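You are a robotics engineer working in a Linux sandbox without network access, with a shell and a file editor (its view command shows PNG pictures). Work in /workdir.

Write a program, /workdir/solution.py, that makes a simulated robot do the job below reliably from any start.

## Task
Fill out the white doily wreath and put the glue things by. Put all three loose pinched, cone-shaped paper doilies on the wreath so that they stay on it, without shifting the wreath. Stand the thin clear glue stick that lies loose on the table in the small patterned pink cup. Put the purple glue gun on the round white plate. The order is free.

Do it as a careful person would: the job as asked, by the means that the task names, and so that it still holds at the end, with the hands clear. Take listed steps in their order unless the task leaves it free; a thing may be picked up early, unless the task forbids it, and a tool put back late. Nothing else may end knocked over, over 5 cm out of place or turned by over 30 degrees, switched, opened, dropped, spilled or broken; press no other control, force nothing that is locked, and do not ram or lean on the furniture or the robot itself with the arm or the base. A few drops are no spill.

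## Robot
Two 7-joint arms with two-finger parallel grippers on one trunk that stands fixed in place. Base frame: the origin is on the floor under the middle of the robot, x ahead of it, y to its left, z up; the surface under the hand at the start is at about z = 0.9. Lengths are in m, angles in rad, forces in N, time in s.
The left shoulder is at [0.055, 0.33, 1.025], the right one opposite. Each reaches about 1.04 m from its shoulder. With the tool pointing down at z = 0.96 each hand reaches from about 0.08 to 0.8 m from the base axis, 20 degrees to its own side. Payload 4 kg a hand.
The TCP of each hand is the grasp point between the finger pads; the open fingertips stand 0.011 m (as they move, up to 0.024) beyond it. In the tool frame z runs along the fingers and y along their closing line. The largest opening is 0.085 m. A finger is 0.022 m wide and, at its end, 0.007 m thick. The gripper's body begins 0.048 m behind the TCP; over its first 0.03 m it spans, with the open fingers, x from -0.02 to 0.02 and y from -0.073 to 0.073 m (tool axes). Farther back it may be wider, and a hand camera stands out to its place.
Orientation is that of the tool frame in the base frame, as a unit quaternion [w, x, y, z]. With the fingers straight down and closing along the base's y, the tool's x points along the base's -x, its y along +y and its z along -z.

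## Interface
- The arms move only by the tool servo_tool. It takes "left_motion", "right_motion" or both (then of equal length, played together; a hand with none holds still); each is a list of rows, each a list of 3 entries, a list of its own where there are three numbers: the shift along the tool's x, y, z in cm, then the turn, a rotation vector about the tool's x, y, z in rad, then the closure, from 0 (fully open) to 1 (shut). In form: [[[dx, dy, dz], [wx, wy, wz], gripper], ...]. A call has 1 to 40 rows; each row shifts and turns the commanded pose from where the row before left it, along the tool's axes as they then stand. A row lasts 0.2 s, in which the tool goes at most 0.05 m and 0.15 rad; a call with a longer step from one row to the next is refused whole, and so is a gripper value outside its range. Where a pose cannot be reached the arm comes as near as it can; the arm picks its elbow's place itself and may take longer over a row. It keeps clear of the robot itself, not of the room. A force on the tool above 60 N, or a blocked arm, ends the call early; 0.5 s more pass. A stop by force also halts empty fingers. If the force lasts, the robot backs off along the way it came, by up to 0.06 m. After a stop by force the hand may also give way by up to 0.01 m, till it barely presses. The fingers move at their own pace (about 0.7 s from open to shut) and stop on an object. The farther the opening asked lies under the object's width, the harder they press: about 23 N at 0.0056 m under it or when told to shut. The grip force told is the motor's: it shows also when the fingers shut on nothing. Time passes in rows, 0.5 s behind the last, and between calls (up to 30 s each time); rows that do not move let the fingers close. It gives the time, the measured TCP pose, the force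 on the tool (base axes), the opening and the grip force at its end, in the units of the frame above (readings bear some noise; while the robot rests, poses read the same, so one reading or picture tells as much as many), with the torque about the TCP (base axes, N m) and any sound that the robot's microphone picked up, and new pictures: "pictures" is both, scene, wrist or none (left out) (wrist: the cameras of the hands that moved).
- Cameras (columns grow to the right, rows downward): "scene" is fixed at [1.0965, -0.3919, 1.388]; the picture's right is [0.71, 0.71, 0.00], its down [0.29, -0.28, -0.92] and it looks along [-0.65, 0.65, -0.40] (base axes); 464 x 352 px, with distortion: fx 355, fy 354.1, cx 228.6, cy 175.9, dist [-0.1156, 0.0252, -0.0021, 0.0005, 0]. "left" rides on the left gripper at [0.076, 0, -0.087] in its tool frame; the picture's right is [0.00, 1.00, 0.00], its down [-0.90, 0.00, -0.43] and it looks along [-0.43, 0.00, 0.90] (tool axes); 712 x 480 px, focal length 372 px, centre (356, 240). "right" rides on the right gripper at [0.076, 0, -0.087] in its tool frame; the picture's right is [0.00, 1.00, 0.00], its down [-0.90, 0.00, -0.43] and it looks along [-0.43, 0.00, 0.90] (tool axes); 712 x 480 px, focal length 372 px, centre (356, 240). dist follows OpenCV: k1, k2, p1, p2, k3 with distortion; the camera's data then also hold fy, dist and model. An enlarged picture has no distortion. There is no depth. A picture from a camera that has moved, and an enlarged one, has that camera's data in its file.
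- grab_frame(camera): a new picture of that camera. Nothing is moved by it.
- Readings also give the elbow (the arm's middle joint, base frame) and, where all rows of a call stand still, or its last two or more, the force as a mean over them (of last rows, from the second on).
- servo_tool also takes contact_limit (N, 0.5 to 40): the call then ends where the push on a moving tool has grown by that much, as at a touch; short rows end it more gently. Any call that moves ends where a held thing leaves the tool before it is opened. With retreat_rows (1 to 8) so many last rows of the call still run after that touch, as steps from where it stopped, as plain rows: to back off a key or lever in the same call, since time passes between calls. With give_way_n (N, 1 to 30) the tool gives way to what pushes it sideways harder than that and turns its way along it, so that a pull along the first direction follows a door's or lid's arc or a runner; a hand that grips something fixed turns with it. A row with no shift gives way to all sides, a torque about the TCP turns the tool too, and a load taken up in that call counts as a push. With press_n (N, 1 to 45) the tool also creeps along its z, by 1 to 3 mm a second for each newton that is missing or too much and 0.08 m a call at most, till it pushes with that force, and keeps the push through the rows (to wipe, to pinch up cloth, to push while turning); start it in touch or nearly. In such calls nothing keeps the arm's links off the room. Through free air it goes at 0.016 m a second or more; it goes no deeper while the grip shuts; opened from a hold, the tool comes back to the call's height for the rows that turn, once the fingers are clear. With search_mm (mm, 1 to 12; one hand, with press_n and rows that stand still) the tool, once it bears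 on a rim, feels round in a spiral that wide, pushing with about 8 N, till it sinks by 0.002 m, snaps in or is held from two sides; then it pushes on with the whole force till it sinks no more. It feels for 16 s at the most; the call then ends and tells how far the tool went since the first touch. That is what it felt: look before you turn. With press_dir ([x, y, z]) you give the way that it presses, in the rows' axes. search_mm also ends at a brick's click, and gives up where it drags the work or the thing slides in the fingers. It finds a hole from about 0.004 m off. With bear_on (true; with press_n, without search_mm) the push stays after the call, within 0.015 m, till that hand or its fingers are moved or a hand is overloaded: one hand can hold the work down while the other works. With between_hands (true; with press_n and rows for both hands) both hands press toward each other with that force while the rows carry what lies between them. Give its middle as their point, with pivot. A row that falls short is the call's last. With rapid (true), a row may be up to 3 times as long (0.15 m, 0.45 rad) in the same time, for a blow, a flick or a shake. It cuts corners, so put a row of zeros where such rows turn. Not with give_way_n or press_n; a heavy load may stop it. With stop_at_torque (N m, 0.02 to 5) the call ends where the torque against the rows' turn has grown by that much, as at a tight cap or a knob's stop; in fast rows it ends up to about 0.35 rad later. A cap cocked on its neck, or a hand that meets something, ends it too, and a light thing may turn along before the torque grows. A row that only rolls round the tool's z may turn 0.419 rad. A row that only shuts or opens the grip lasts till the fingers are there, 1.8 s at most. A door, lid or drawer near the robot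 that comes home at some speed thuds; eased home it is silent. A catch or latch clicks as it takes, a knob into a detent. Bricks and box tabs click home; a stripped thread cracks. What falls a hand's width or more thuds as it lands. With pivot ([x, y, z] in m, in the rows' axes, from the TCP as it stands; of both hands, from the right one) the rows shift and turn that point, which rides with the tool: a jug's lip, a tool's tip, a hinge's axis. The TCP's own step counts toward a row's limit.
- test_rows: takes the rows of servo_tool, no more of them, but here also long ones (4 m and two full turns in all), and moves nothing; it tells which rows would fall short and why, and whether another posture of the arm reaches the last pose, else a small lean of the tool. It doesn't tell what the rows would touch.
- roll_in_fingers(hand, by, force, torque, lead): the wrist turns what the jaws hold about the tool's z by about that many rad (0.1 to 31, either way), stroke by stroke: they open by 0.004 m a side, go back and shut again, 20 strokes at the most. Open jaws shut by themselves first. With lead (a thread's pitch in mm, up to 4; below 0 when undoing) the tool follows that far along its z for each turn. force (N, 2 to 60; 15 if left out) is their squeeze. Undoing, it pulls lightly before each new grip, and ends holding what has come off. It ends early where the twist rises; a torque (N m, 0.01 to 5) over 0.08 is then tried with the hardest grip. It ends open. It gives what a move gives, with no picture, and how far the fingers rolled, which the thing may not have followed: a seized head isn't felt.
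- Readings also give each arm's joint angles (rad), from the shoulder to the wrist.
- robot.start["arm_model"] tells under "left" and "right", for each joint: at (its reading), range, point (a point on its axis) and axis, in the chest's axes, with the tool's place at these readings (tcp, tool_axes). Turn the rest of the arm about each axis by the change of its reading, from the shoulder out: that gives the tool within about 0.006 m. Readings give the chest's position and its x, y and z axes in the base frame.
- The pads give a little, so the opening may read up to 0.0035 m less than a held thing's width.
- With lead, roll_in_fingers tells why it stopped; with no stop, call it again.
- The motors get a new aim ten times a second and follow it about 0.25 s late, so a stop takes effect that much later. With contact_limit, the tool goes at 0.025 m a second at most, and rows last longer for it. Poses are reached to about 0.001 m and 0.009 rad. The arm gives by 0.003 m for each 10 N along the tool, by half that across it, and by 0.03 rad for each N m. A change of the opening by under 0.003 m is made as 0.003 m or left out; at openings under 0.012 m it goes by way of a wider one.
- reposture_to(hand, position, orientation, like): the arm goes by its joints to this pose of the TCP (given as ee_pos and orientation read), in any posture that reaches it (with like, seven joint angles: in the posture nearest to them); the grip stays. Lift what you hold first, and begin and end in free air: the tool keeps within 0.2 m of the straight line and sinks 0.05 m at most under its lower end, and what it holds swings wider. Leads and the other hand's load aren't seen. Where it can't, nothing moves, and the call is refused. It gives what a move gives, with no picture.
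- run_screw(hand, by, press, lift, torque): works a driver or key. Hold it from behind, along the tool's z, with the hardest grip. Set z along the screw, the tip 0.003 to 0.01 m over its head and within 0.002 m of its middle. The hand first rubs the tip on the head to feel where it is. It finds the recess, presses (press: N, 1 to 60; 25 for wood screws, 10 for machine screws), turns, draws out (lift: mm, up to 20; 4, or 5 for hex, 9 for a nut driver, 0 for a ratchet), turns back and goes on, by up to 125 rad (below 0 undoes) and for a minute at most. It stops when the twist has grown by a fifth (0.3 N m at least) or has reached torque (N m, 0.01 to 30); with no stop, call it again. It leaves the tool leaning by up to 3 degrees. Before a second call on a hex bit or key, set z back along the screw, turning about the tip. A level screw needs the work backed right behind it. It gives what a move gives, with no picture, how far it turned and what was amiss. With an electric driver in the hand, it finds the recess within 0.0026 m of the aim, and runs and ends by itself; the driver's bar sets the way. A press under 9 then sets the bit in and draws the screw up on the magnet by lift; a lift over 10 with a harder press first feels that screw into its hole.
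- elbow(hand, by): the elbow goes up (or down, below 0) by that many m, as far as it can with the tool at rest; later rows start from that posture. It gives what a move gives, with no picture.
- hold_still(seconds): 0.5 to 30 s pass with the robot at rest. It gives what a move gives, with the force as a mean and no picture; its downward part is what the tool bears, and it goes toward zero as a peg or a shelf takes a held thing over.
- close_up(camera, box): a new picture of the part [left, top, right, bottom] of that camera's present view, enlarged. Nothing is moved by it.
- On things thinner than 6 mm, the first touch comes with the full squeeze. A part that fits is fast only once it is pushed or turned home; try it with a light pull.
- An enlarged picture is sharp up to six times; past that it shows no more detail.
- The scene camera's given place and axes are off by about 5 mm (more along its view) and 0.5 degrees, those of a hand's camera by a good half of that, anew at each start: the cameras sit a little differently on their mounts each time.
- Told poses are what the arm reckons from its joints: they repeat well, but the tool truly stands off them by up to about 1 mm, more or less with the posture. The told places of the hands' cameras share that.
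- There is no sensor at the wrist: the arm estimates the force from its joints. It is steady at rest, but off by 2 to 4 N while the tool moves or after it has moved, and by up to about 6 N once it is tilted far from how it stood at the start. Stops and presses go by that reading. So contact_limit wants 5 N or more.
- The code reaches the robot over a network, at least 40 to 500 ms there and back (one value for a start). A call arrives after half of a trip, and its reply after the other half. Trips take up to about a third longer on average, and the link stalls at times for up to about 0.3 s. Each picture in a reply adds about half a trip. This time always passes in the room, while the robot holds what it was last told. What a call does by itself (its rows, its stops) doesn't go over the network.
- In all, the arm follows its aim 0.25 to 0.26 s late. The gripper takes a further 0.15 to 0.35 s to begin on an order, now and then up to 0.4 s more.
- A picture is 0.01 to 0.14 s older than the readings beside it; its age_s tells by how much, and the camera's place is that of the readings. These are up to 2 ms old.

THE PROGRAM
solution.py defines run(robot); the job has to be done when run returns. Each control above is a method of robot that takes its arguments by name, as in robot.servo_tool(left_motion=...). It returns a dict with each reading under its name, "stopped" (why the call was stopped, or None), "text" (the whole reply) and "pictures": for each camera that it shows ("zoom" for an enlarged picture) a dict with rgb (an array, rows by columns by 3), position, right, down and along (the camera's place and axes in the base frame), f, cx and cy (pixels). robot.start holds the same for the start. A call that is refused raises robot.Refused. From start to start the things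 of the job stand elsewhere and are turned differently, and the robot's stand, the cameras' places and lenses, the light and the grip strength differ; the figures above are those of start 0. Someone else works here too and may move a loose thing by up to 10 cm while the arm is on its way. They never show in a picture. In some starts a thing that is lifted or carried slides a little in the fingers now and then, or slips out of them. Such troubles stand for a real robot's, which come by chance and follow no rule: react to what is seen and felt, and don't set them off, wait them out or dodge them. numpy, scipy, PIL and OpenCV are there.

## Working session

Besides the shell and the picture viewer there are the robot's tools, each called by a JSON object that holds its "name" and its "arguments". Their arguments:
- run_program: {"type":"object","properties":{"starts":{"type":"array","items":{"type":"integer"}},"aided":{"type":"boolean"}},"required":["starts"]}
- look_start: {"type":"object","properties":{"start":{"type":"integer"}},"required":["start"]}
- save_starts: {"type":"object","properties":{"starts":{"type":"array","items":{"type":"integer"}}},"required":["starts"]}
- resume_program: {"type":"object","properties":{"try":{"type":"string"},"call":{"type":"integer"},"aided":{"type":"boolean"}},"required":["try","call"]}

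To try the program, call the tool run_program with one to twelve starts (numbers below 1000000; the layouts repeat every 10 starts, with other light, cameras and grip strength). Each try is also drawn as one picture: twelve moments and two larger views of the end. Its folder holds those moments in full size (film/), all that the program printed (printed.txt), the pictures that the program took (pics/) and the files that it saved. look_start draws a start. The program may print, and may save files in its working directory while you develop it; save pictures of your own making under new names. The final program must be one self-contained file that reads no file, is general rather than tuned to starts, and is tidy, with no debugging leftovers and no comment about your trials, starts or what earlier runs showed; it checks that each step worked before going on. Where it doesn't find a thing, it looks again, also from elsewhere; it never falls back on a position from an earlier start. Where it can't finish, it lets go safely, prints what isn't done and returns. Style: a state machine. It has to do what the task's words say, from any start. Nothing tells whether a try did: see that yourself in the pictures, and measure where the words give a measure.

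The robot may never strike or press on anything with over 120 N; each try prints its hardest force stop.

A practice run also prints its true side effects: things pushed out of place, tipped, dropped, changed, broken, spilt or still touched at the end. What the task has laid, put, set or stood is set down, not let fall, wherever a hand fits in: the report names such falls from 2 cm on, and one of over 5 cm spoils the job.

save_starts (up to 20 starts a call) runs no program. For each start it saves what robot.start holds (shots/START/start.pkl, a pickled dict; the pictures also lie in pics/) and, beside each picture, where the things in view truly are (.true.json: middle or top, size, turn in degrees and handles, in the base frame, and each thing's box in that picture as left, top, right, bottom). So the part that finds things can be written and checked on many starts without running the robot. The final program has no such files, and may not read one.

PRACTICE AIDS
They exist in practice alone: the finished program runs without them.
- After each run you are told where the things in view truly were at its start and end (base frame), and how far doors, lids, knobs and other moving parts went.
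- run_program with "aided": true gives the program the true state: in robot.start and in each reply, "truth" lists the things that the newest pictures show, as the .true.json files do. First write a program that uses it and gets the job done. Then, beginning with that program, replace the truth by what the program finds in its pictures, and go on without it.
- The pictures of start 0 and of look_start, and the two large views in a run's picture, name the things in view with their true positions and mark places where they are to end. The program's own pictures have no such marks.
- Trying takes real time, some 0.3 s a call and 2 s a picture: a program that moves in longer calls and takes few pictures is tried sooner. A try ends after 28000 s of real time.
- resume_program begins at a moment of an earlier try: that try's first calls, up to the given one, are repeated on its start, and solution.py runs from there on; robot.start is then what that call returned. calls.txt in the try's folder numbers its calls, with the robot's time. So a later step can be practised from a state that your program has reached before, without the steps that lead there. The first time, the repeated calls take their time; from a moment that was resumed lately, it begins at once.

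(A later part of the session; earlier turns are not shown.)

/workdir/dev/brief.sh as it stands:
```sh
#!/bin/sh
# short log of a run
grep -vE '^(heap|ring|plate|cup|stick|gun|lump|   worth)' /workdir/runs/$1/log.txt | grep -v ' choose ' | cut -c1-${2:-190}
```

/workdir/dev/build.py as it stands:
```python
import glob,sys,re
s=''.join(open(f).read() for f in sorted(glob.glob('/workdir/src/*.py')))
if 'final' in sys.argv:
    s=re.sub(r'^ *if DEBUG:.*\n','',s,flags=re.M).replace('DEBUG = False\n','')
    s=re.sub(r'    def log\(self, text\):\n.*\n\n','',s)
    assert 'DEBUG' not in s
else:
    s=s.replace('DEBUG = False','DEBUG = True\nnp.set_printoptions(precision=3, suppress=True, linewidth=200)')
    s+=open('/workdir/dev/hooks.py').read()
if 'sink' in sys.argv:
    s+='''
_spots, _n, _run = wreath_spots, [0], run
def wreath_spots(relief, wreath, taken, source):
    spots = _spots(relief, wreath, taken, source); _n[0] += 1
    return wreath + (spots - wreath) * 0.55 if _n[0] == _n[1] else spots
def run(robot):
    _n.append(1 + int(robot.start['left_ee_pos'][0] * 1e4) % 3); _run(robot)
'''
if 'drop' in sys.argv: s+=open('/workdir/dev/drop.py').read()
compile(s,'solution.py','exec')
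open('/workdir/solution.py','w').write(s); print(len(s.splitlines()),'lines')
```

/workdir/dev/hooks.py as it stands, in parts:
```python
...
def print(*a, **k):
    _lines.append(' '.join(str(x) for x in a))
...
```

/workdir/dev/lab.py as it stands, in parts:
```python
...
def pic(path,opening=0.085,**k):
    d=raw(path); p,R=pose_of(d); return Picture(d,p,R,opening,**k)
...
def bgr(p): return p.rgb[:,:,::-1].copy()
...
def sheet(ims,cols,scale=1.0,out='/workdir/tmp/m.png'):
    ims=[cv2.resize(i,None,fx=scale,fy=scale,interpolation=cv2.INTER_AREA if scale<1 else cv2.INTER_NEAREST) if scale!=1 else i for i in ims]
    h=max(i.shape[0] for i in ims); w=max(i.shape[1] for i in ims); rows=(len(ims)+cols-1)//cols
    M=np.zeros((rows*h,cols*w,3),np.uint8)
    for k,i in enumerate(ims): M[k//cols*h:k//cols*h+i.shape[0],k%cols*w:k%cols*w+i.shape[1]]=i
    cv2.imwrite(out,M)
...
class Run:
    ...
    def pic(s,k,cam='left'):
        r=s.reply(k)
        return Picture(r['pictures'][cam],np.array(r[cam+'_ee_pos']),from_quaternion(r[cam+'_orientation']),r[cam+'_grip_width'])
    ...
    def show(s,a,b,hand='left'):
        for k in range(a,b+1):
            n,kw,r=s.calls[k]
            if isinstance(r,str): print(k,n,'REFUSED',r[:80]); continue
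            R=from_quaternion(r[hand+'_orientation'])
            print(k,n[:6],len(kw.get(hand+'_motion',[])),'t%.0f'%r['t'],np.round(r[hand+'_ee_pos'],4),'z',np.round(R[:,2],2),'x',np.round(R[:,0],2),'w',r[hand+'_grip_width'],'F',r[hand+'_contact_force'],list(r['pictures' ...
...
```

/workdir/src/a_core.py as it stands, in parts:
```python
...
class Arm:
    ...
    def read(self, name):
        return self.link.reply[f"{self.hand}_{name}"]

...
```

```bash
cd /workdir && rm -f tmp/m.png; sh dev/brief.sh 014_start7 170 | grep -vE 'bar in|still 1.0|on wreath' | sed -n '50,70p'; cat > tmp/x1.py <<'E'
exec(open('/workdir/dev/lab.py').read())
r=Run('014_start7'); r.show(227,234); r.show(250,255)
ks=[k for k in (185,190,194,195,228,229,230,231,233,251,252,253) if 'left' in r.calls[k][2]['pictures']]
print(ks); sheet([bgr(r.pic(k)) for k in ks[:9]],3,0.65)
E
python3 tmp/x1.py
```

```text
pick_doily: the fingers shut to 0.0000 m
[541] #196 recover [0.616 0.432 0.997] 0.0
[557] #201 look_at_doilies [0.234 0.199 1.237] 0.0423
   plan [0.65  0.435 0.9  ] [0.624 0.44  0.993] [ 0.    -0.966 -0.259] [ 0.     0.259 -0.966] 0.042 score -5.3 az -140 lift 0.068 turn -40 across 0.003
[577] #210 pick_doily [0.634 0.393 1.156] 0.0851
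pick_doily: the fingers shut to 0.0000 m
[588] #213 recover [0.624 0.44  0.993] 0.0
[601] #218 look_at_doilies [0.234 0.198 1.236] 0.042
   plan [0.649 0.434 0.9  ] [0.688 0.414 0.976] [ 0.803 -0.541  0.25 ] [ 0.349  0.087 -0.933] 0.042 score -4.6 az -140 lift 0.068 turn -20 across 0.006
[622] #227 pick_doily [0.639 0.385 1.156] 0.0851
[635] #231 lay_doily [0.688 0.414 1.036] 0.0018
   DROPPED doilies 0.63 [0.595 0.377 1.109]
lay_doily: it slipped out of the fingers
[643] #235 recover [0.595 0.377 1.109] 0.0
[656] #238 look_at_doilies [0.234 0.198 1.236] 0.042
   plan [0.654 0.412 0.9  ] [0.643 0.421 0.982] [-0.315 -0.916  0.25 ] [ 0.174 -0.315 -0.933] 0.042 score -1.4 az -150 lift 0.061 turn 0 across 0.005
[682] #250 pick_doily [0.624 0.369 1.156] 0.0851
[695] #254 lay_doily [0.643 0.422 1.041] 0.0018
[706] #258 look_at_doilies [0.517 0.381 1.11 ] 0.0336
[713] #261 look_at_gun [0.454 0.375 1.331] 0.0851
[728] #267 pick_gun [0.236 0.378 1.096] 0.0851
227 servo_ 2 t622 [0.6389 0.3851 1.1565] z [ 0.26  0.04 -0.96] x [0.95 0.15 0.26] w 0.0851 F [-2.9, 0.2, -0.6] ['left']  
228 servo_ 11 t629 [0.6681 0.4092 1.0273] z [ 0.35  0.08 -0.93] x [0.48 0.84 0.26] w 0.0423 F [-0.1, 1.2, -0.1] ['left']  
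229 servo_ 6 t631 [0.6873 0.4145 0.9775] z [ 0.35  0.09 -0.93] x [0.48 0.84 0.26] w 0.0427 F [-1.5, -0.5, 2.0] ['left']  
230 servo_ 1 t633 [0.6874 0.4138 0.977 ] z [ 0.35  0.09 -0.93] x [0.48 0.84 0.26] w 0.0018 F [-0.3, -1.9, 0.1] []  
231 servo_ 5 t635 [0.6881 0.4143 1.0362] z [ 0.35  0.08 -0.93] x [0.49 0.83 0.26] w 0.0018 F [-0.3, -1.5, -0.7] []  
232 servo_ 12 t638 [0.5944 0.3767 1.1088] z [ 0.35 -0.02 -0.94] x [0.61 0.76 0.21] w 0.0018 F [-2.4, 0.3, -1.2] []  
233 servo_ 1 t640 [0.5947 0.3772 1.1088] z [ 0.35 -0.02 -0.94] x [0.61 0.76 0.21] w 0.0403 F [-2.6, 0.2, -1.7] []  
234 hold_s 0 t642 [0.5947 0.3775 1.1087] z [ 0.35 -0.02 -0.94] x [0.61 0.76 0.21] w 0.0403 F [-2.6, 0.2, -1.7] []  
250 servo_ 2 t682 [0.6235 0.3692 1.1564] z [ 0.25  0.03 -0.97] x [0.96 0.13 0.26] w 0.0851 F [0.0, -1.3, -0.6] ['left']  
251 servo_ 9 t689 [0.6343 0.4382 1.0333] z [ 0.17 -0.31 -0.93] x [ 0.93 -0.26  0.26] w 0.042 F [-1.9, -0.5, -1.9] ['left']  
252 servo_ 6 t691 [0.6435 0.4223 0.9864] z [ 0.18 -0.31 -0.93] x [ 0.93 -0.26  0.26] w 0.042 F [-2.5, 1.6, 4.8] ['left']  
253 servo_ 1 t693 [0.6437 0.421  0.984 ] z [ 0.18 -0.32 -0.93] x [ 0.93 -0.25  0.26] w 0.0018 F [-1.7, -0.1, 1.2] []  
254 servo_ 5 t695 [0.6432 0.4221 1.0412] z [ 0.17 -0.31 -0.93] x [ 0.93 -0.25  0.26] w 0.0018 F [-0.6, -2.7, -0.8] []  
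255 servo_ 14 t699 [0.5408 0.3525 1.0826] z [ 0.17 -0.31 -0.93] x [ 0.93 -0.25  0.26] w 0.0018 F [-2.1, -1.6, -1.3] ['left']  
[185, 190, 194, 195, 228, 229, 251, 252]
```

View /workdir/tmp/m.png

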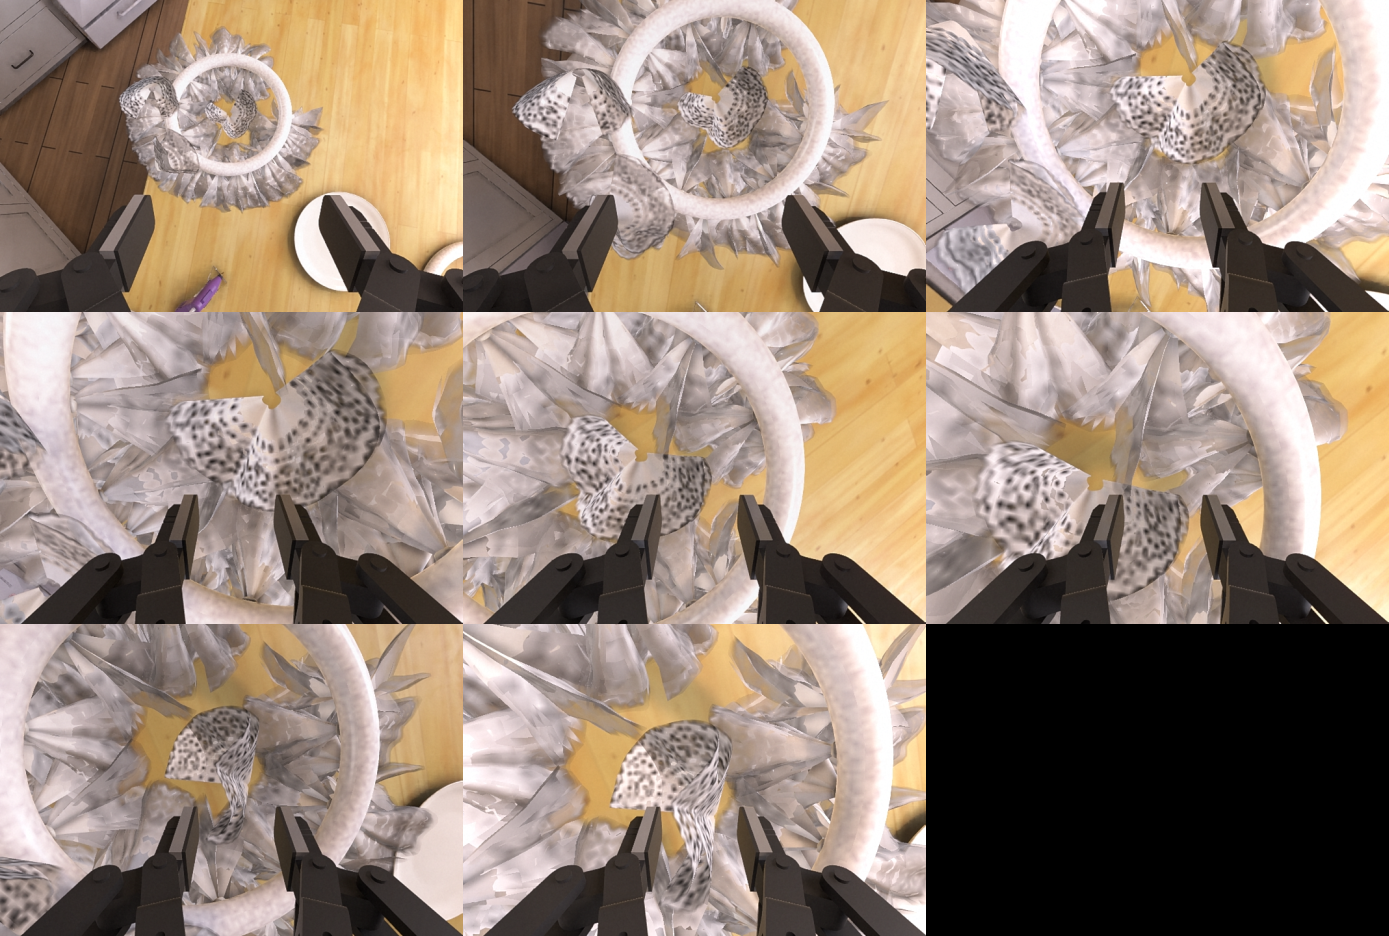

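```bash
cd /workdir && python3 dev/build.py final && wc -l solution.py src/*.py && cat src/a_core.py
```

```text
1485 lines
  1485 solution.py
   363 src/a_core.py
   238 src/b_vision.py
   188 src/c_find.py
   341 src/d_plan.py
   376 src/e_job.py
  2991 total
"""Doilies onto the wreath, the loose glue stick into the cup, the glue gun onto the plate.

The left hand does the work and scans the table by stereo with its own camera; the right hand
stands aside and lends its camera when the stick goes into the cup.  Metres, radians, base frame.
"""
from collections import Counter
from functools import lru_cache
from itertools import combinations, product
from types import SimpleNamespace

import cv2
import numpy as np
from scipy import ndimage
from scipy.spatial import cKDTree

UP = np.array([0.0, 0.0, 1.0])

# The hand, in its tool frame.
MAX_OPENING = 0.085
FINGERTIP = 0.024
HALF_PAD = 0.011
PAD_OUTLINE = np.array([[-0.007, 0.0, 0.0], [0.011, 0.0, 0.0]])  # from the fingertip: innermost and topmost in view
WRIST = 0.31
CAMERA = np.array([0.076, 0.0, -0.087])
CAMERA_AXIS = np.array([-0.43, 0.0, 0.903])
SIGHT = np.array([-0.27, 0.0, 0.963])  # through the middle of what the fingers leave in view

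# The things of the job; heights count from the table.
TABLE = 0.9
RING_RADIUS, RING_HEIGHT, WREATH_RADIUS = 0.117, 0.09, 0.215
RING_SHAPE = RING_RADIUS - 0.012, RING_RADIUS + 0.012, RING_HEIGHT
PLATE_RADIUS, PLATE_HEIGHT, PLATE_FLOOR = 0.099, 0.02, 0.006
CUP_RADIUS, CUP_HEIGHT, CUP_FLOOR = 0.023, 0.07, 0.004
STICK_LENGTH, STICK_RADIUS = 0.102, 0.0035
DOILIES = 3

# How they are handled.
SLANT = np.radians(45)  # lean of the fingers against the stick
PAD_CORNER = np.array([-HALF_PAD, 0.0, FINGERTIP])
STICK_BUTT = 0.015  # length of stick behind the pad's corner
STICK_OPENING = 0.03
OVER_CUP = (CUP_HEIGHT + 0.024) * UP
WELL_OVER_CUP = OVER_CUP + 0.065 * UP
BITE = 0.033  # depth of paper between the pads
STANDOFF = 0.055
HOLE_RADIUS, LAYING_RADIUS, SPACING = 0.08, 0.152, 0.115
WORK_AREA = np.array([[0.125, -0.22], [0.95, 0.65]])  # clear of the robot's stand and of the parked hand
DEBUG = False


class Setback(Exception):
    """A step did not work out; the state machine looks again and retries."""


class Missing(Setback):
    """A search of the whole table did not turn a thing up."""


# ---------------------------------------------------------------- geometry

def unit(v):
    return np.asarray(v, float) / np.linalg.norm(v)


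def heading(angle):
    return np.array([np.cos(angle), np.sin(angle), 0.0])


def bearing(v):
    return float(np.arctan2(v[1], v[0]))


def at_height(p, z):
    return np.array([p[0], p[1], z])


def apart(a, b):
    """Horizontal distance."""
    return np.linalg.norm(np.asarray(a)[..., :2] - np.asarray(b)[..., :2], axis=-1)


def in_work_area(points):
    return ((points[..., :2] > WORK_AREA[0]) & (points[..., :2] < WORK_AREA[1])).all(-1)


def circle(radius, count=36):
    return radius * np.array([heading(2 * np.pi * k / count) for k in range(count)])


def rotation(vector):
    return cv2.Rodrigues(np.asarray(vector, float))[0]


def rotation_vector(R):
    return cv2.Rodrigues(R)[0].ravel()


def from_quaternion(q):
    w, x, y, z = unit(q)
    return np.array([[1 - 2 * (y * y + z * z), 2 * (x * y - z * w), 2 * (x * z + y * w)],
                     [2 * (x * y + z * w), 1 - 2 * (x * x + z * z), 2 * (y * z - x * w)],
                     [2 * (x * z - y * w), 2 * (y * z + x * w), 1 - 2 * (x * x + y * y)]])


def to_quaternion(R):
    v = rotation_vector(R)
    angle = np.linalg.norm(v)
    return [float(np.cos(angle / 2))] + (v * np.sinc(angle / (2 * np.pi)) / 2).tolist()


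def tool_frame(closing, fingers):
    z = unit(fingers)
    y = unit(closing - z * (closing @ z))
    return np.column_stack([np.cross(y, z), y, z])


def leaning_frame(camera_side, lean):
    """Fingers down, camera toward the bearing camera_side, fingers leant that way by lean."""
    h = heading(camera_side)
    return tool_frame(np.cross(-UP, h), np.sin(lean) * h - np.cos(lean) * UP)


def between(poses, step, turn):
    """The poses, with more put in so that no step is longer or turns farther than that."""
    way = [poses[0]]
    for (p0, R0), (p1, R1) in zip(poses, poses[1:]):
        spin = rotation_vector(R0.T @ R1)
        n = max(1, int(np.ceil(max(np.linalg.norm(p1 - p0) / step, np.linalg.norm(spin) / turn) - 0.01)))
        way += [(p0 + (p1 - p0) * k / n, R0 @ rotation(spin * k / n)) for k in range(1, n + 1)]
    return way


def upper_hull(values):
    hull = np.array(values)
    for a, b in combinations(range(len(hull)), 2):
        hull[a:b + 1] = np.maximum(hull[a:b + 1], np.linspace(values[a], values[b], b - a + 1))
    return hull


def thin_out(points, cell, least=1):
    """The mean point of each cubic cell that holds at least so many points."""
    if len(points) == 0:
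        return points
    keys = np.floor(points / cell).astype(np.int64) @ [1 << 40, 1 << 20, 1]
    _, index, count = np.unique(keys, return_inverse=True, return_counts=True)
    sums = np.column_stack([np.bincount(index, points[:, k]) for k in range(3)])
    return (sums / count[:, None])[count >= least]


def crowded(points, radius, least):
    """The points that have at least so many within the radius."""
    return points[cKDTree(points).query_ball_point(points, radius, return_length=True) >= least]


def away_from(others, points, distance):
    """The points that, seen from above, lie farther than that from all the others."""
    return points[cKDTree(others[:, :2]).query(points[:, :2])[0] > distance]


def fingertip_reach(opening):
    """How far the fingertips stand beyond the TCP; they swing forward as they shut."""
    return FINGERTIP - 0.0571 + np.sqrt(0.0571 ** 2 - (opening / 2 - 0.005) ** 2)


def hand_boxes(opening):
    """Boxes (low corner, high corner) that enclose the hand: fingers first, then the rest."""
    half, tip = opening / 2, fingertip_reach(opening)
    span = 0.058 + 0.18 * opening
    side = [([-HALF_PAD, half, tip - 0.02], [HALF_PAD, half + 0.008, tip]),
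            ([-HALF_PAD, half, tip - 0.04], [HALF_PAD, half + 0.015, tip - 0.02]),
            ([-0.018, max(half - 0.012, 0.0), -0.048], [0.018, half + 0.034, tip - 0.04])]
    mirror = [([lo[0], -hi[1], lo[2]], [hi[0], -lo[1], hi[2]]) for lo, hi in side]
    rest = [([-0.02, -span, -0.08], [0.02, span, -0.048]),
            ([-0.04, -span, -0.12], [0.04, span, -0.08]),
            ([-0.046, -0.046, -WRIST], [0.046, 0.046, -0.12]),
            ([0.04, -0.03, -0.125], [0.098, 0.03, -0.075])]
    return np.array(side + mirror + rest)


@lru_cache
def hand_points(opening):
    """Points that fill the hand, about 12 mm apart."""
    grids = []
    for lo, hi in hand_boxes(opening):
        axes = [np.linspace(a, b, int(np.ceil((b - a) / 0.012)) + 1) for a, b in zip(lo, hi)]
        grids.append(np.stack(np.meshgrid(*axes), -1).reshape(-1, 3))
    return np.vstack(grids)


# ---------------------------------------------------------------- arms

class Kinematics:
    """Joint model of one arm, solved for its elbow-up posture."""

    def __init__(self, start, hand):
        model = start["arm_model"][hand]
        origin, axes = np.array(start["chest position"]), np.array(start["chest axes"])
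        self.zero, self.range = np.array(model["at"]), np.array(model["range"])
        self.points = np.array(model["point"]) @ axes + origin
        self.axes = np.array([unit(a) for a in model["axis"]]) @ axes
        self.tcp = np.array(model["tcp"]) @ axes + origin
        self.frame = (np.array(model["tool_axes"]) @ axes).T
        self.shoulder = self.points[1]

    def forward(self, q):
        R, t, axes, points = np.eye(3), np.zeros(3), [], []
        for axis, point, angle in zip(self.axes, self.points, q - self.zero):
            axes.append(R @ axis)
            points.append(R @ point + t)
            R = R @ rotation(axis * angle)
            t = points[-1] - R @ point
        return R @ self.tcp + t, R @ self.frame, np.array(axes), np.array(points)

    def solve(self, p, R):
        """Joint angles for a pose, and their least distance from a joint's end (<0: no reach)."""
        wrist = p - WRIST * R[:, 2] - self.shoulder
        q = np.array([bearing(wrist) * self.axes[0, 2], 0.3, 0, 1.3, 0, 1.5, 0])
        _, R0, axes, _ = self.forward(q)
        roll = R0.T @ R[:, 0]
        q[6] = bearing(roll) * np.sign(axes[6] @ R0[:, 2])
        if not 0.235 < np.linalg.norm(wrist) < 0.725:
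            return q, -1.0
        for _ in range(30):
            p1, R1, axes, points = self.forward(q)
            error = np.r_[p - p1, rotation_vector(R @ R1.T)]
            if np.abs(error).max() < 5e-4:
                return q, float(min((q - self.range[:, 0]).min(), (self.range[:, 1] - q).min()))
            J = np.vstack([np.cross(axes, p1 - points).T, axes.T])
            J[:, 2] = 0
            step = J.T @ np.linalg.solve(J @ J.T + 3e-4 * np.eye(6), error)
            q = np.clip(q + step * min(1, 0.5 / np.abs(step).max()), *self.range.T)
        return q, -1.0

    def ease(self, *poses):
        """How far a way through these poses stays from the joints' ends and the trunk, as an angle."""
        least, rolls = 0.5, []
        for p, R in poses:
            for point in (p - WRIST * R[:, 2], p + R @ CAMERA):
                if apart(point, [-0.05, 0.0]) < 0.16:
                    return -1.0
            q, margin = self.solve(p, R)
            rolls.append(q[6])
            least = min(least, margin, abs(q[5]) - 0.15, np.pi - np.ptp(rolls))
            if least < 0:
                break
        return least


class Arm:
    """One arm, moved by poses of its TCP.  Both arms share the newest reply in `link`."""

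    def __init__(self, link, hand):
        self.link, self.hand = link, hand
        self.model = Kinematics(link.robot.start, hand)
        self.closure, self.mount = 0.0, np.zeros(3)

    def read(self, name):
        return self.link.reply[f"{self.hand}_{name}"]

    @property
    def position(self):
        return np.array(self.read("ee_pos"))

    @property
    def frame(self):
        return from_quaternion(self.read("orientation"))

    @property
    def pose(self):
        return self.position, self.frame

    @property
    def joints(self):
        return np.array(self.read("joint angles"))

    @property
    def width(self):
        return self.read("grip_width")

    @property
    def stopped(self):
        return self.link.reply.get("stopped")

    @property
    def blocked(self):
        return "blocked" in (self.stopped or "")

    @property
    def twisted(self):
        """Whether the upper arm has wound away from the elbow-up posture, as it does over many moves."""
        return abs(self.joints[2]) > 0.7

    def play(self, rows, picture=False, **options):
        for first in range(0, len(rows), 40):
            if picture and first + 40 >= len(rows):
                options["pictures"] = "wrist"
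            self.link.reply = self.link.robot.servo_tool(
                **{f"{self.hand}_motion": rows[first:first + 40]}, **options)
            if self.stopped:
                break

    def move(self, *poses, step=0.04, turn=0.13, picture=False, **options):
        """Go through the poses along straight lines; tell whether the last one was reached."""
        way = between([self.pose, *poses], step, turn)
        rows = [[(100 * R0.T @ (p1 - p0)).tolist(), rotation_vector(R0.T @ R1).tolist(), self.closure]
                for (p0, R0), (p1, R1) in zip(way, way[1:])]
        if picture:
            rows.append([[0, 0, 0], [0, 0, 0], self.closure])
        self.play(rows, picture, **options)
        return self.is_at(*poses[-1])

    def is_at(self, p, R):
        return (np.linalg.norm(self.position - p) < 0.006
                and np.linalg.norm(rotation_vector(self.frame.T @ R)) < 0.04)

    def swing(self, end):
        """Poses on the straight line to end, turned the way round that the joints allow."""
        start, qa, (qb, margin) = self.position, self.joints, self.model.solve(*end)
        n = int(np.abs(qb - qa).max() / 0.5) + 1 if margin >= 0 else 1
        return [(start + (end[0] - start) * k / n, self.model.forward(qa + (qb - qa) * k / n)[1])
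                for k in range(1, n)] + [end]

    def reposture(self, p, R):
        """Go to a pose in free air by the joints, into the elbow-up posture."""
        try:
            self.link.reply = self.link.robot.reposture_to(
                hand=self.hand, position=p.tolist(), orientation=to_quaternion(R),
                like=self.model.solve(p, R)[0].tolist())
        except self.link.robot.Refused:
            return False
        return self.is_at(p, R)

    def set_opening(self, opening):
        """The opening that the fingers take during the next move."""
        self.closure = float(np.clip(1 - opening / MAX_OPENING, 0, 1))

    def grip(self, opening, picture=False):
        self.set_opening(opening)
        self.play([[[0, 0, 0], [0, 0, 0], self.closure]], picture)

    def picture(self):
        """What the hand's camera sees now."""
        pictures = self.link.reply.get("pictures") or {}
        if self.hand not in pictures:
            pictures = self.link.robot.grab_frame(camera=self.hand)["pictures"]
        return Picture(pictures[self.hand], self.position, self.frame, self.width, self.mount)

    def viewpoint(self, target, distance):
        """The easiest pose from which the camera looks down on target."""
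        best = None
        for shorter in (0.0, 0.04, 0.08, 0.12):
            for lean in np.radians([15, 25, 5, 35, 45, -5, 55]):
                for veer in (0.0, 0.6, -0.6):
                    R = leaning_frame(bearing(target - self.model.shoulder) + veer, lean)
                    p = target - R @ (SIGHT * max(distance - shorter, 0.28) + CAMERA)
                    ease = self.model.ease(*[(p + aside, R) for aside in circle(0.04, 4)])
                    if ease > 0.22:
                        return p, R
                    if best is None or ease > best[0]:
                        best = ease, p, R
        if best[0] < 0:
            raise Setback("no view of that place is in reach")
        return best[1:]
```

```bash
cd /workdir && cat src/b_vision.py
```

```text
# ---------------------------------------------------------------- pictures

def disc(radius):
    return cv2.getStructuringElement(cv2.MORPH_ELLIPSE, (2 * int(radius) + 1,) * 2)


def grown(mask, radius):
    return cv2.dilate(mask.astype(np.uint8), disc(radius)) > 0


def shrunk(mask, radius):
    return ~grown(~mask, radius)


def detail(grey, fine=0.8, coarse=3.0):
    return cv2.GaussianBlur(grey, (0, 0), fine) - cv2.GaussianBlur(grey, (0, 0), coarse)


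class Picture:
    """A hand camera's picture with its geometry and its pixels sorted by colour."""

    def __init__(self, data, tcp, frame, opening, mount=(0, 0, 0)):
        self.rgb = np.ascontiguousarray(data["rgb"][..., :3])
        self.position = data["position"] + frame @ mount
        u, _, v = np.linalg.svd(np.array([data["right"], data["down"], data["along"]], float))
        self.R = u @ v
        self.K = np.array([[data["f"], 0, data["cx"] - 0.5], [0, data["f"], data["cy"] - 0.5], [0, 0, 1]])
        self.size = self.rgb.shape[1::-1]
        self.valid = ~self.own_fingers(tcp, frame, opening)
        self.grey = cv2.cvtColor(self.rgb, cv2.COLOR_RGB2GRAY).astype(np.float32)
        self.sort_colours()

    def own_fingers(self, tcp, frame, opening):
        mask = np.zeros(self.rgb.shape[:2], np.uint8)
        for lo, hi in hand_boxes(opening)[:6]:
            corners = np.stack(np.meshgrid(*zip(lo, hi)), -1).reshape(-1, 3)
            outline = self.project(corners @ frame.T + tcp).astype(np.int32)
            cv2.fillConvexPoly(mask, cv2.convexHull(outline), 1)
        return grown(mask, 14)

    def sort_colours(self):
        """paleness runs from 0 on the wood to 1 on white; the wood nearby sets its scale."""
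        r, g, b = cv2.split(cv2.GaussianBlur(self.rgb.astype(np.float32), (0, 0), 0.9))
        yellow = (g - b) / (g + 8)
        red = (r - g) / (r + 8)
        seen = self.valid & (g > 70)
        high = np.percentile(yellow[seen], 90) if seen.any() else 0.4
        wood = (seen & (yellow > max(0.5 * high, 0.17))).astype(np.float32)
        smooth = lambda a: cv2.blur(cv2.blur(a, (61, 61)), (61, 61))
        level = (smooth(yellow * wood) + 0.01 * max(high, 0.3)) / (smooth(wood) + 0.01)
        self.paleness = np.clip((level - yellow) / (0.8 * level), 0, 1)
        self.purple = self.valid & (b - g > 0.16 * b + 6) & (r - g > 0.1 * r + 4)
        self.pink = self.valid & ~self.purple & (red > 0.17) & (red > 1.2 * yellow) & (r > 90)
        self.wood = self.valid & (self.paleness < 0.5)
        self.thing = self.valid & ~self.wood
        self.pale = self.thing & ~self.purple & ~self.pink
        self.top = self.wood & (g > 0.55 * np.percentile(g[self.wood], 80)) if self.wood.any() else self.wood
        self.lit = self.purple | self.thing & (g > 0.36 * np.median(g[self.top] if self.top.any() else g))
        self.blue = b

    def project(self, points):
        q = (np.asarray(points) - self.position) @ self.R.T @ self.K.T
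        return q[..., :2] / np.maximum(q[..., 2:], 1e-3)

    def lift(self, u, v, z):
        """The points at height z that the pixels (u, v) show."""
        rays = np.stack([u, v, np.ones_like(u)], -1) @ np.linalg.inv(self.K).T @ self.R
        return self.position + rays * ((z - self.position[2]) / np.minimum(rays[..., 2], -1e-3))[..., None]

    def sample(self, layer, points):
        """The values of a layer where the points show; 0 outside the picture."""
        u, v = np.moveaxis(np.round(self.project(points)).astype(int), -1, 0)
        inside = (u >= 0) & (u < self.size[0]) & (v >= 0) & (v < self.size[1])
        return layer[v * inside, u * inside] * inside

    def share(self, mask, points):
        """Which part of the points in view shows on the mask; None if hardly any are in view."""
        seen = self.sample(self.valid, points).sum()
        return self.sample(mask, points).sum() / seen if seen > 0.1 * len(points) else None

    def still_shows(self, mask, points, tolerance):
        """Whether nearly all of the points that are in view lie on the mask or close by it."""
        reach = tolerance * self.K[0, 0] / np.linalg.norm(points.mean(0) - self.position)
        gap = cv2.distanceTransform((~mask).astype(np.uint8), cv2.DIST_L2, 3)
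        share = self.share(self.valid & (gap < reach), points)
        if DEBUG: print('   still', share)
        return share is None or share > 0.82

    def homography(self, origin, across, down):
        """From the coordinates of a plane to pixels."""
        return self.K @ self.R @ np.column_stack([across, down, origin - self.position])

    def grey_as_seen_by(self, other, z):
        """This picture as it would look from the other's place, were all things at height z."""
        level = lambda p: p.homography(z * UP, [1, 0, 0], [0, 1, 0])
        return cv2.warpPerspective(self.grey, level(self) @ np.linalg.inv(level(other)), other.size,
                                   flags=cv2.INTER_LINEAR | cv2.WARP_INVERSE_MAP)

    def align_with(self, other):
        """Take out small errors of the camera's pose, so that the wood's grain matches in both."""
        a, b = (np.clip(128 + 8 * detail(grey), 0, 255).astype(np.uint8)
                for grey in (other.grey, self.grey_as_seen_by(other, TABLE)))
        marks = cv2.goodFeaturesToTrack(a, 150, 0.02, 12, mask=shrunk(other.top, 12).astype(np.uint8), blockSize=9)
        if marks is not None:
            found, ok, _ = cv2.calcOpticalFlowPyrLK(a, b, marks, None, winSize=(21, 21), maxLevel=1)
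            drift = (found - marks)[ok.ravel() > 0, 0]
            drift = drift[np.abs(drift).max(1) < 3]
            if len(drift) > 15:
                self.K[:2, 2] += np.median(drift, 0)


class Chart:
    """A square patch of a plane on which pictures are laid out to scale."""

    def __init__(self, centre, half, cell, across=(1, 0, 0), down=(0, 1, 0)):
        self.n, self.cell = 2 * int(half / cell) + 1, cell
        self.across, self.down = np.multiply(across, cell), np.multiply(down, cell)
        self.origin = centre - (self.n // 2) * (self.across + self.down)

    @classmethod
    def level(cls, picture, height, cell, near=None, half=0.14):
        """A level chart round a place, or else over all that the picture shows."""
        if near is None:
            near = picture.lift(picture.K[0, 2], picture.K[1, 2], np.float64(height))
            half = min(np.linalg.norm(near - picture.position), 0.5)
        return cls(at_height(near, height), half, cell)

    def turned(self, angle):
        """The same level patch with its rows running along the bearing angle."""
        middle = self.n // 2
        return Chart(self.points(middle, middle), (middle + 0.5) * self.cell, self.cell,
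                     heading(angle), heading(angle + np.pi / 2))

    def lay(self, picture, layer):
        H = picture.homography(self.origin, self.across, self.down)
        return cv2.warpPerspective(layer.astype(np.float32), H, (self.n, self.n),
                                   flags=cv2.INTER_LINEAR | cv2.WARP_INVERSE_MAP)

    def points(self, rows, columns):
        return self.origin + np.multiply.outer(columns, self.across) + np.multiply.outer(rows, self.down)

    def rings(self, picture, layer, *radii, in_view=0.4):
        """Round each cell, the means of a layer between pairs of radii; NaN where too little is seen."""
        seen = self.lay(picture, picture.valid)
        values = self.lay(picture, layer * picture.valid)
        for inner, outer in radii:
            k = int(outer / self.cell) + 1
            r = np.hypot(*np.mgrid[-k:k + 1, -k:k + 1]) * self.cell
            kernel = ((r >= inner) & (r <= outer)).astype(np.float32)
            share, total = (cv2.filter2D(a, -1, kernel / kernel.sum(), borderType=cv2.BORDER_CONSTANT)
                            for a in (seen, values))
            yield total / np.where(share > in_view, share, np.nan)

    def peak(self, score):
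        score = np.nan_to_num(score, nan=-1.0)
        row, column = np.unravel_index(np.argmax(score), score.shape)
        return self.points(row, column), float(score[row, column])


def mount_error(pictures, tcp, frame, opening):
    """How far the camera sits off its told place, in the tool frame, by where the open fingers' dark pads show."""
    picture, brightest = pictures[-1], np.max([picture.grey for picture in pictures], 0)
    equations, misses = [], []
    for side in (-1, 1):
        marks = tcp + (PAD_OUTLINE + [0, side * opening / 2, fingertip_reach(opening)]) @ frame.T
        pixels, depths = picture.project(marks), (marks - picture.position) @ picture.R[2]
        left, top = int(pixels[0, 0]) - 50, int(pixels[1, 1]) - 30
        window = brightest[top:top + 100, left:left + 100]
        labels, _ = ndimage.label(window < np.percentile(window, [10, 70]) @ [0.62, 0.38])
        v, u = np.nonzero(labels == 1 + np.argmax(np.bincount(labels.ravel(), minlength=2)[1:]))
        if not 1000 < len(u) < 6000:
            return np.zeros(3)
        for k, seen in enumerate((left + (u.max() if side < 0 else u.min()), top + v.min())):
            equations.append(((pixels[k, k] - picture.K[k, 2]) * picture.R[2] - picture.K[k, k] * picture.R[k]) / depths[k])
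            misses.append(seen - pixels[k, k])
    error = np.linalg.lstsq(equations, misses, rcond=None)[0] @ frame
    if DEBUG: print('mount', error, np.round(misses, 1))
    return error if np.linalg.norm(error) < 0.011 else np.zeros(3)


def heights_by_stereo(reference, others):
    """The height of what each pixel shows, by a sweep of level planes, and where that is surely a thing's."""
    above = reference.position[2] - TABLE
    baseline = max(np.linalg.norm(o.position - reference.position) for o in others)
    step = 0.7 / (reference.K[0, 0] * baseline)
    nearness = np.arange(1 / (above + 0.08), 1 / max(above - 0.2, 0.6 * above - 0.02, 0.1), step)
    box = lambda a: cv2.blur(a, (7, 7))
    a = reference.grey - 128
    mean_a = box(a)
    spread_a = box(a * a) - mean_a ** 2 + 3
    best, before, top, after, last = np.zeros((5,) + a.shape, np.float32)
    for k, z in enumerate(reference.position[2] - 1 / nearness):
        total = 0
        for other in others:
            b = other.grey_as_seen_by(reference, z) - 128
            mean_b = box(b)
            match = (box(a * b) - mean_a * mean_b) / np.sqrt(spread_a * (box(b * b) - mean_b ** 2 + 3))
            total = total + np.maximum(match, 0.1)
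        score = cv2.blur(total / len(others), (3, 3))
        np.copyto(after, score, where=best == k - 1)
        better = score > top
        for layer, value in ((best, k), (before, last), (top, score)):
            np.copyto(layer, value, where=better)
        last = score
    shift = np.clip(0.5 * (after - before) / np.maximum(2 * top - before - after, 1e-4), -0.5, 0.5)
    z = reference.position[2] - 1 / (nearness[0] + step * (best + shift))
    sure = reference.valid & (best > 0) & (best < len(nearness) - 1) & (top > 0.66)
    points = reference.lift(*np.indices(z.shape)[::-1], z)
    for picture in (reference, *others):
        sure &= picture.sample(picture.lit & shrunk(picture.valid, 3), points)
    levels = np.where(sure, 2 * best, -8).astype(np.int16)
    cv2.filterSpeckles(levels, -8, 60, 3)
    return z, levels > 0


class Scan:
    """Pictures from a small circle of places, and the points of all that is not wood in them."""

    def __init__(self, pictures):
        self.pictures = pictures
        self.references = pictures[:-1:2]
        for before, picture in zip(pictures, pictures[1:]):
            picture.align_with(before)
        parts = []
        for k, picture in zip(range(0, len(pictures), 2), self.references):
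            z, sure = heights_by_stereo(picture, [pictures[k - 1], pictures[k + 1]])
            v, u = np.nonzero(sure & shrunk(picture.thing, 1) & (z > TABLE - 0.006))
            inside = shrunk(picture.pale, 3).astype(np.float32)
            grain = cv2.blur(np.abs(detail(picture.grey, 0.6, 1.6)) * inside, (9, 9)) / (picture.grey + 20)
            parts.append((picture.lift(u, v, z[v, u]), picture.pale[v, u], picture.purple[v, u], grain[v, u]))
        parts = [np.concatenate(part) for part in zip(*parts)]
        real = in_work_area(parts[0]) & self.not_seen_through(parts[0])
        self.points, self.pale, self.purple, self.grain = (part[real] for part in parts)

    def not_seen_through(self, points):
        return ~np.any([picture.sample(shrunk(picture.wood, 2), points) for picture in self.pictures], 0)
```

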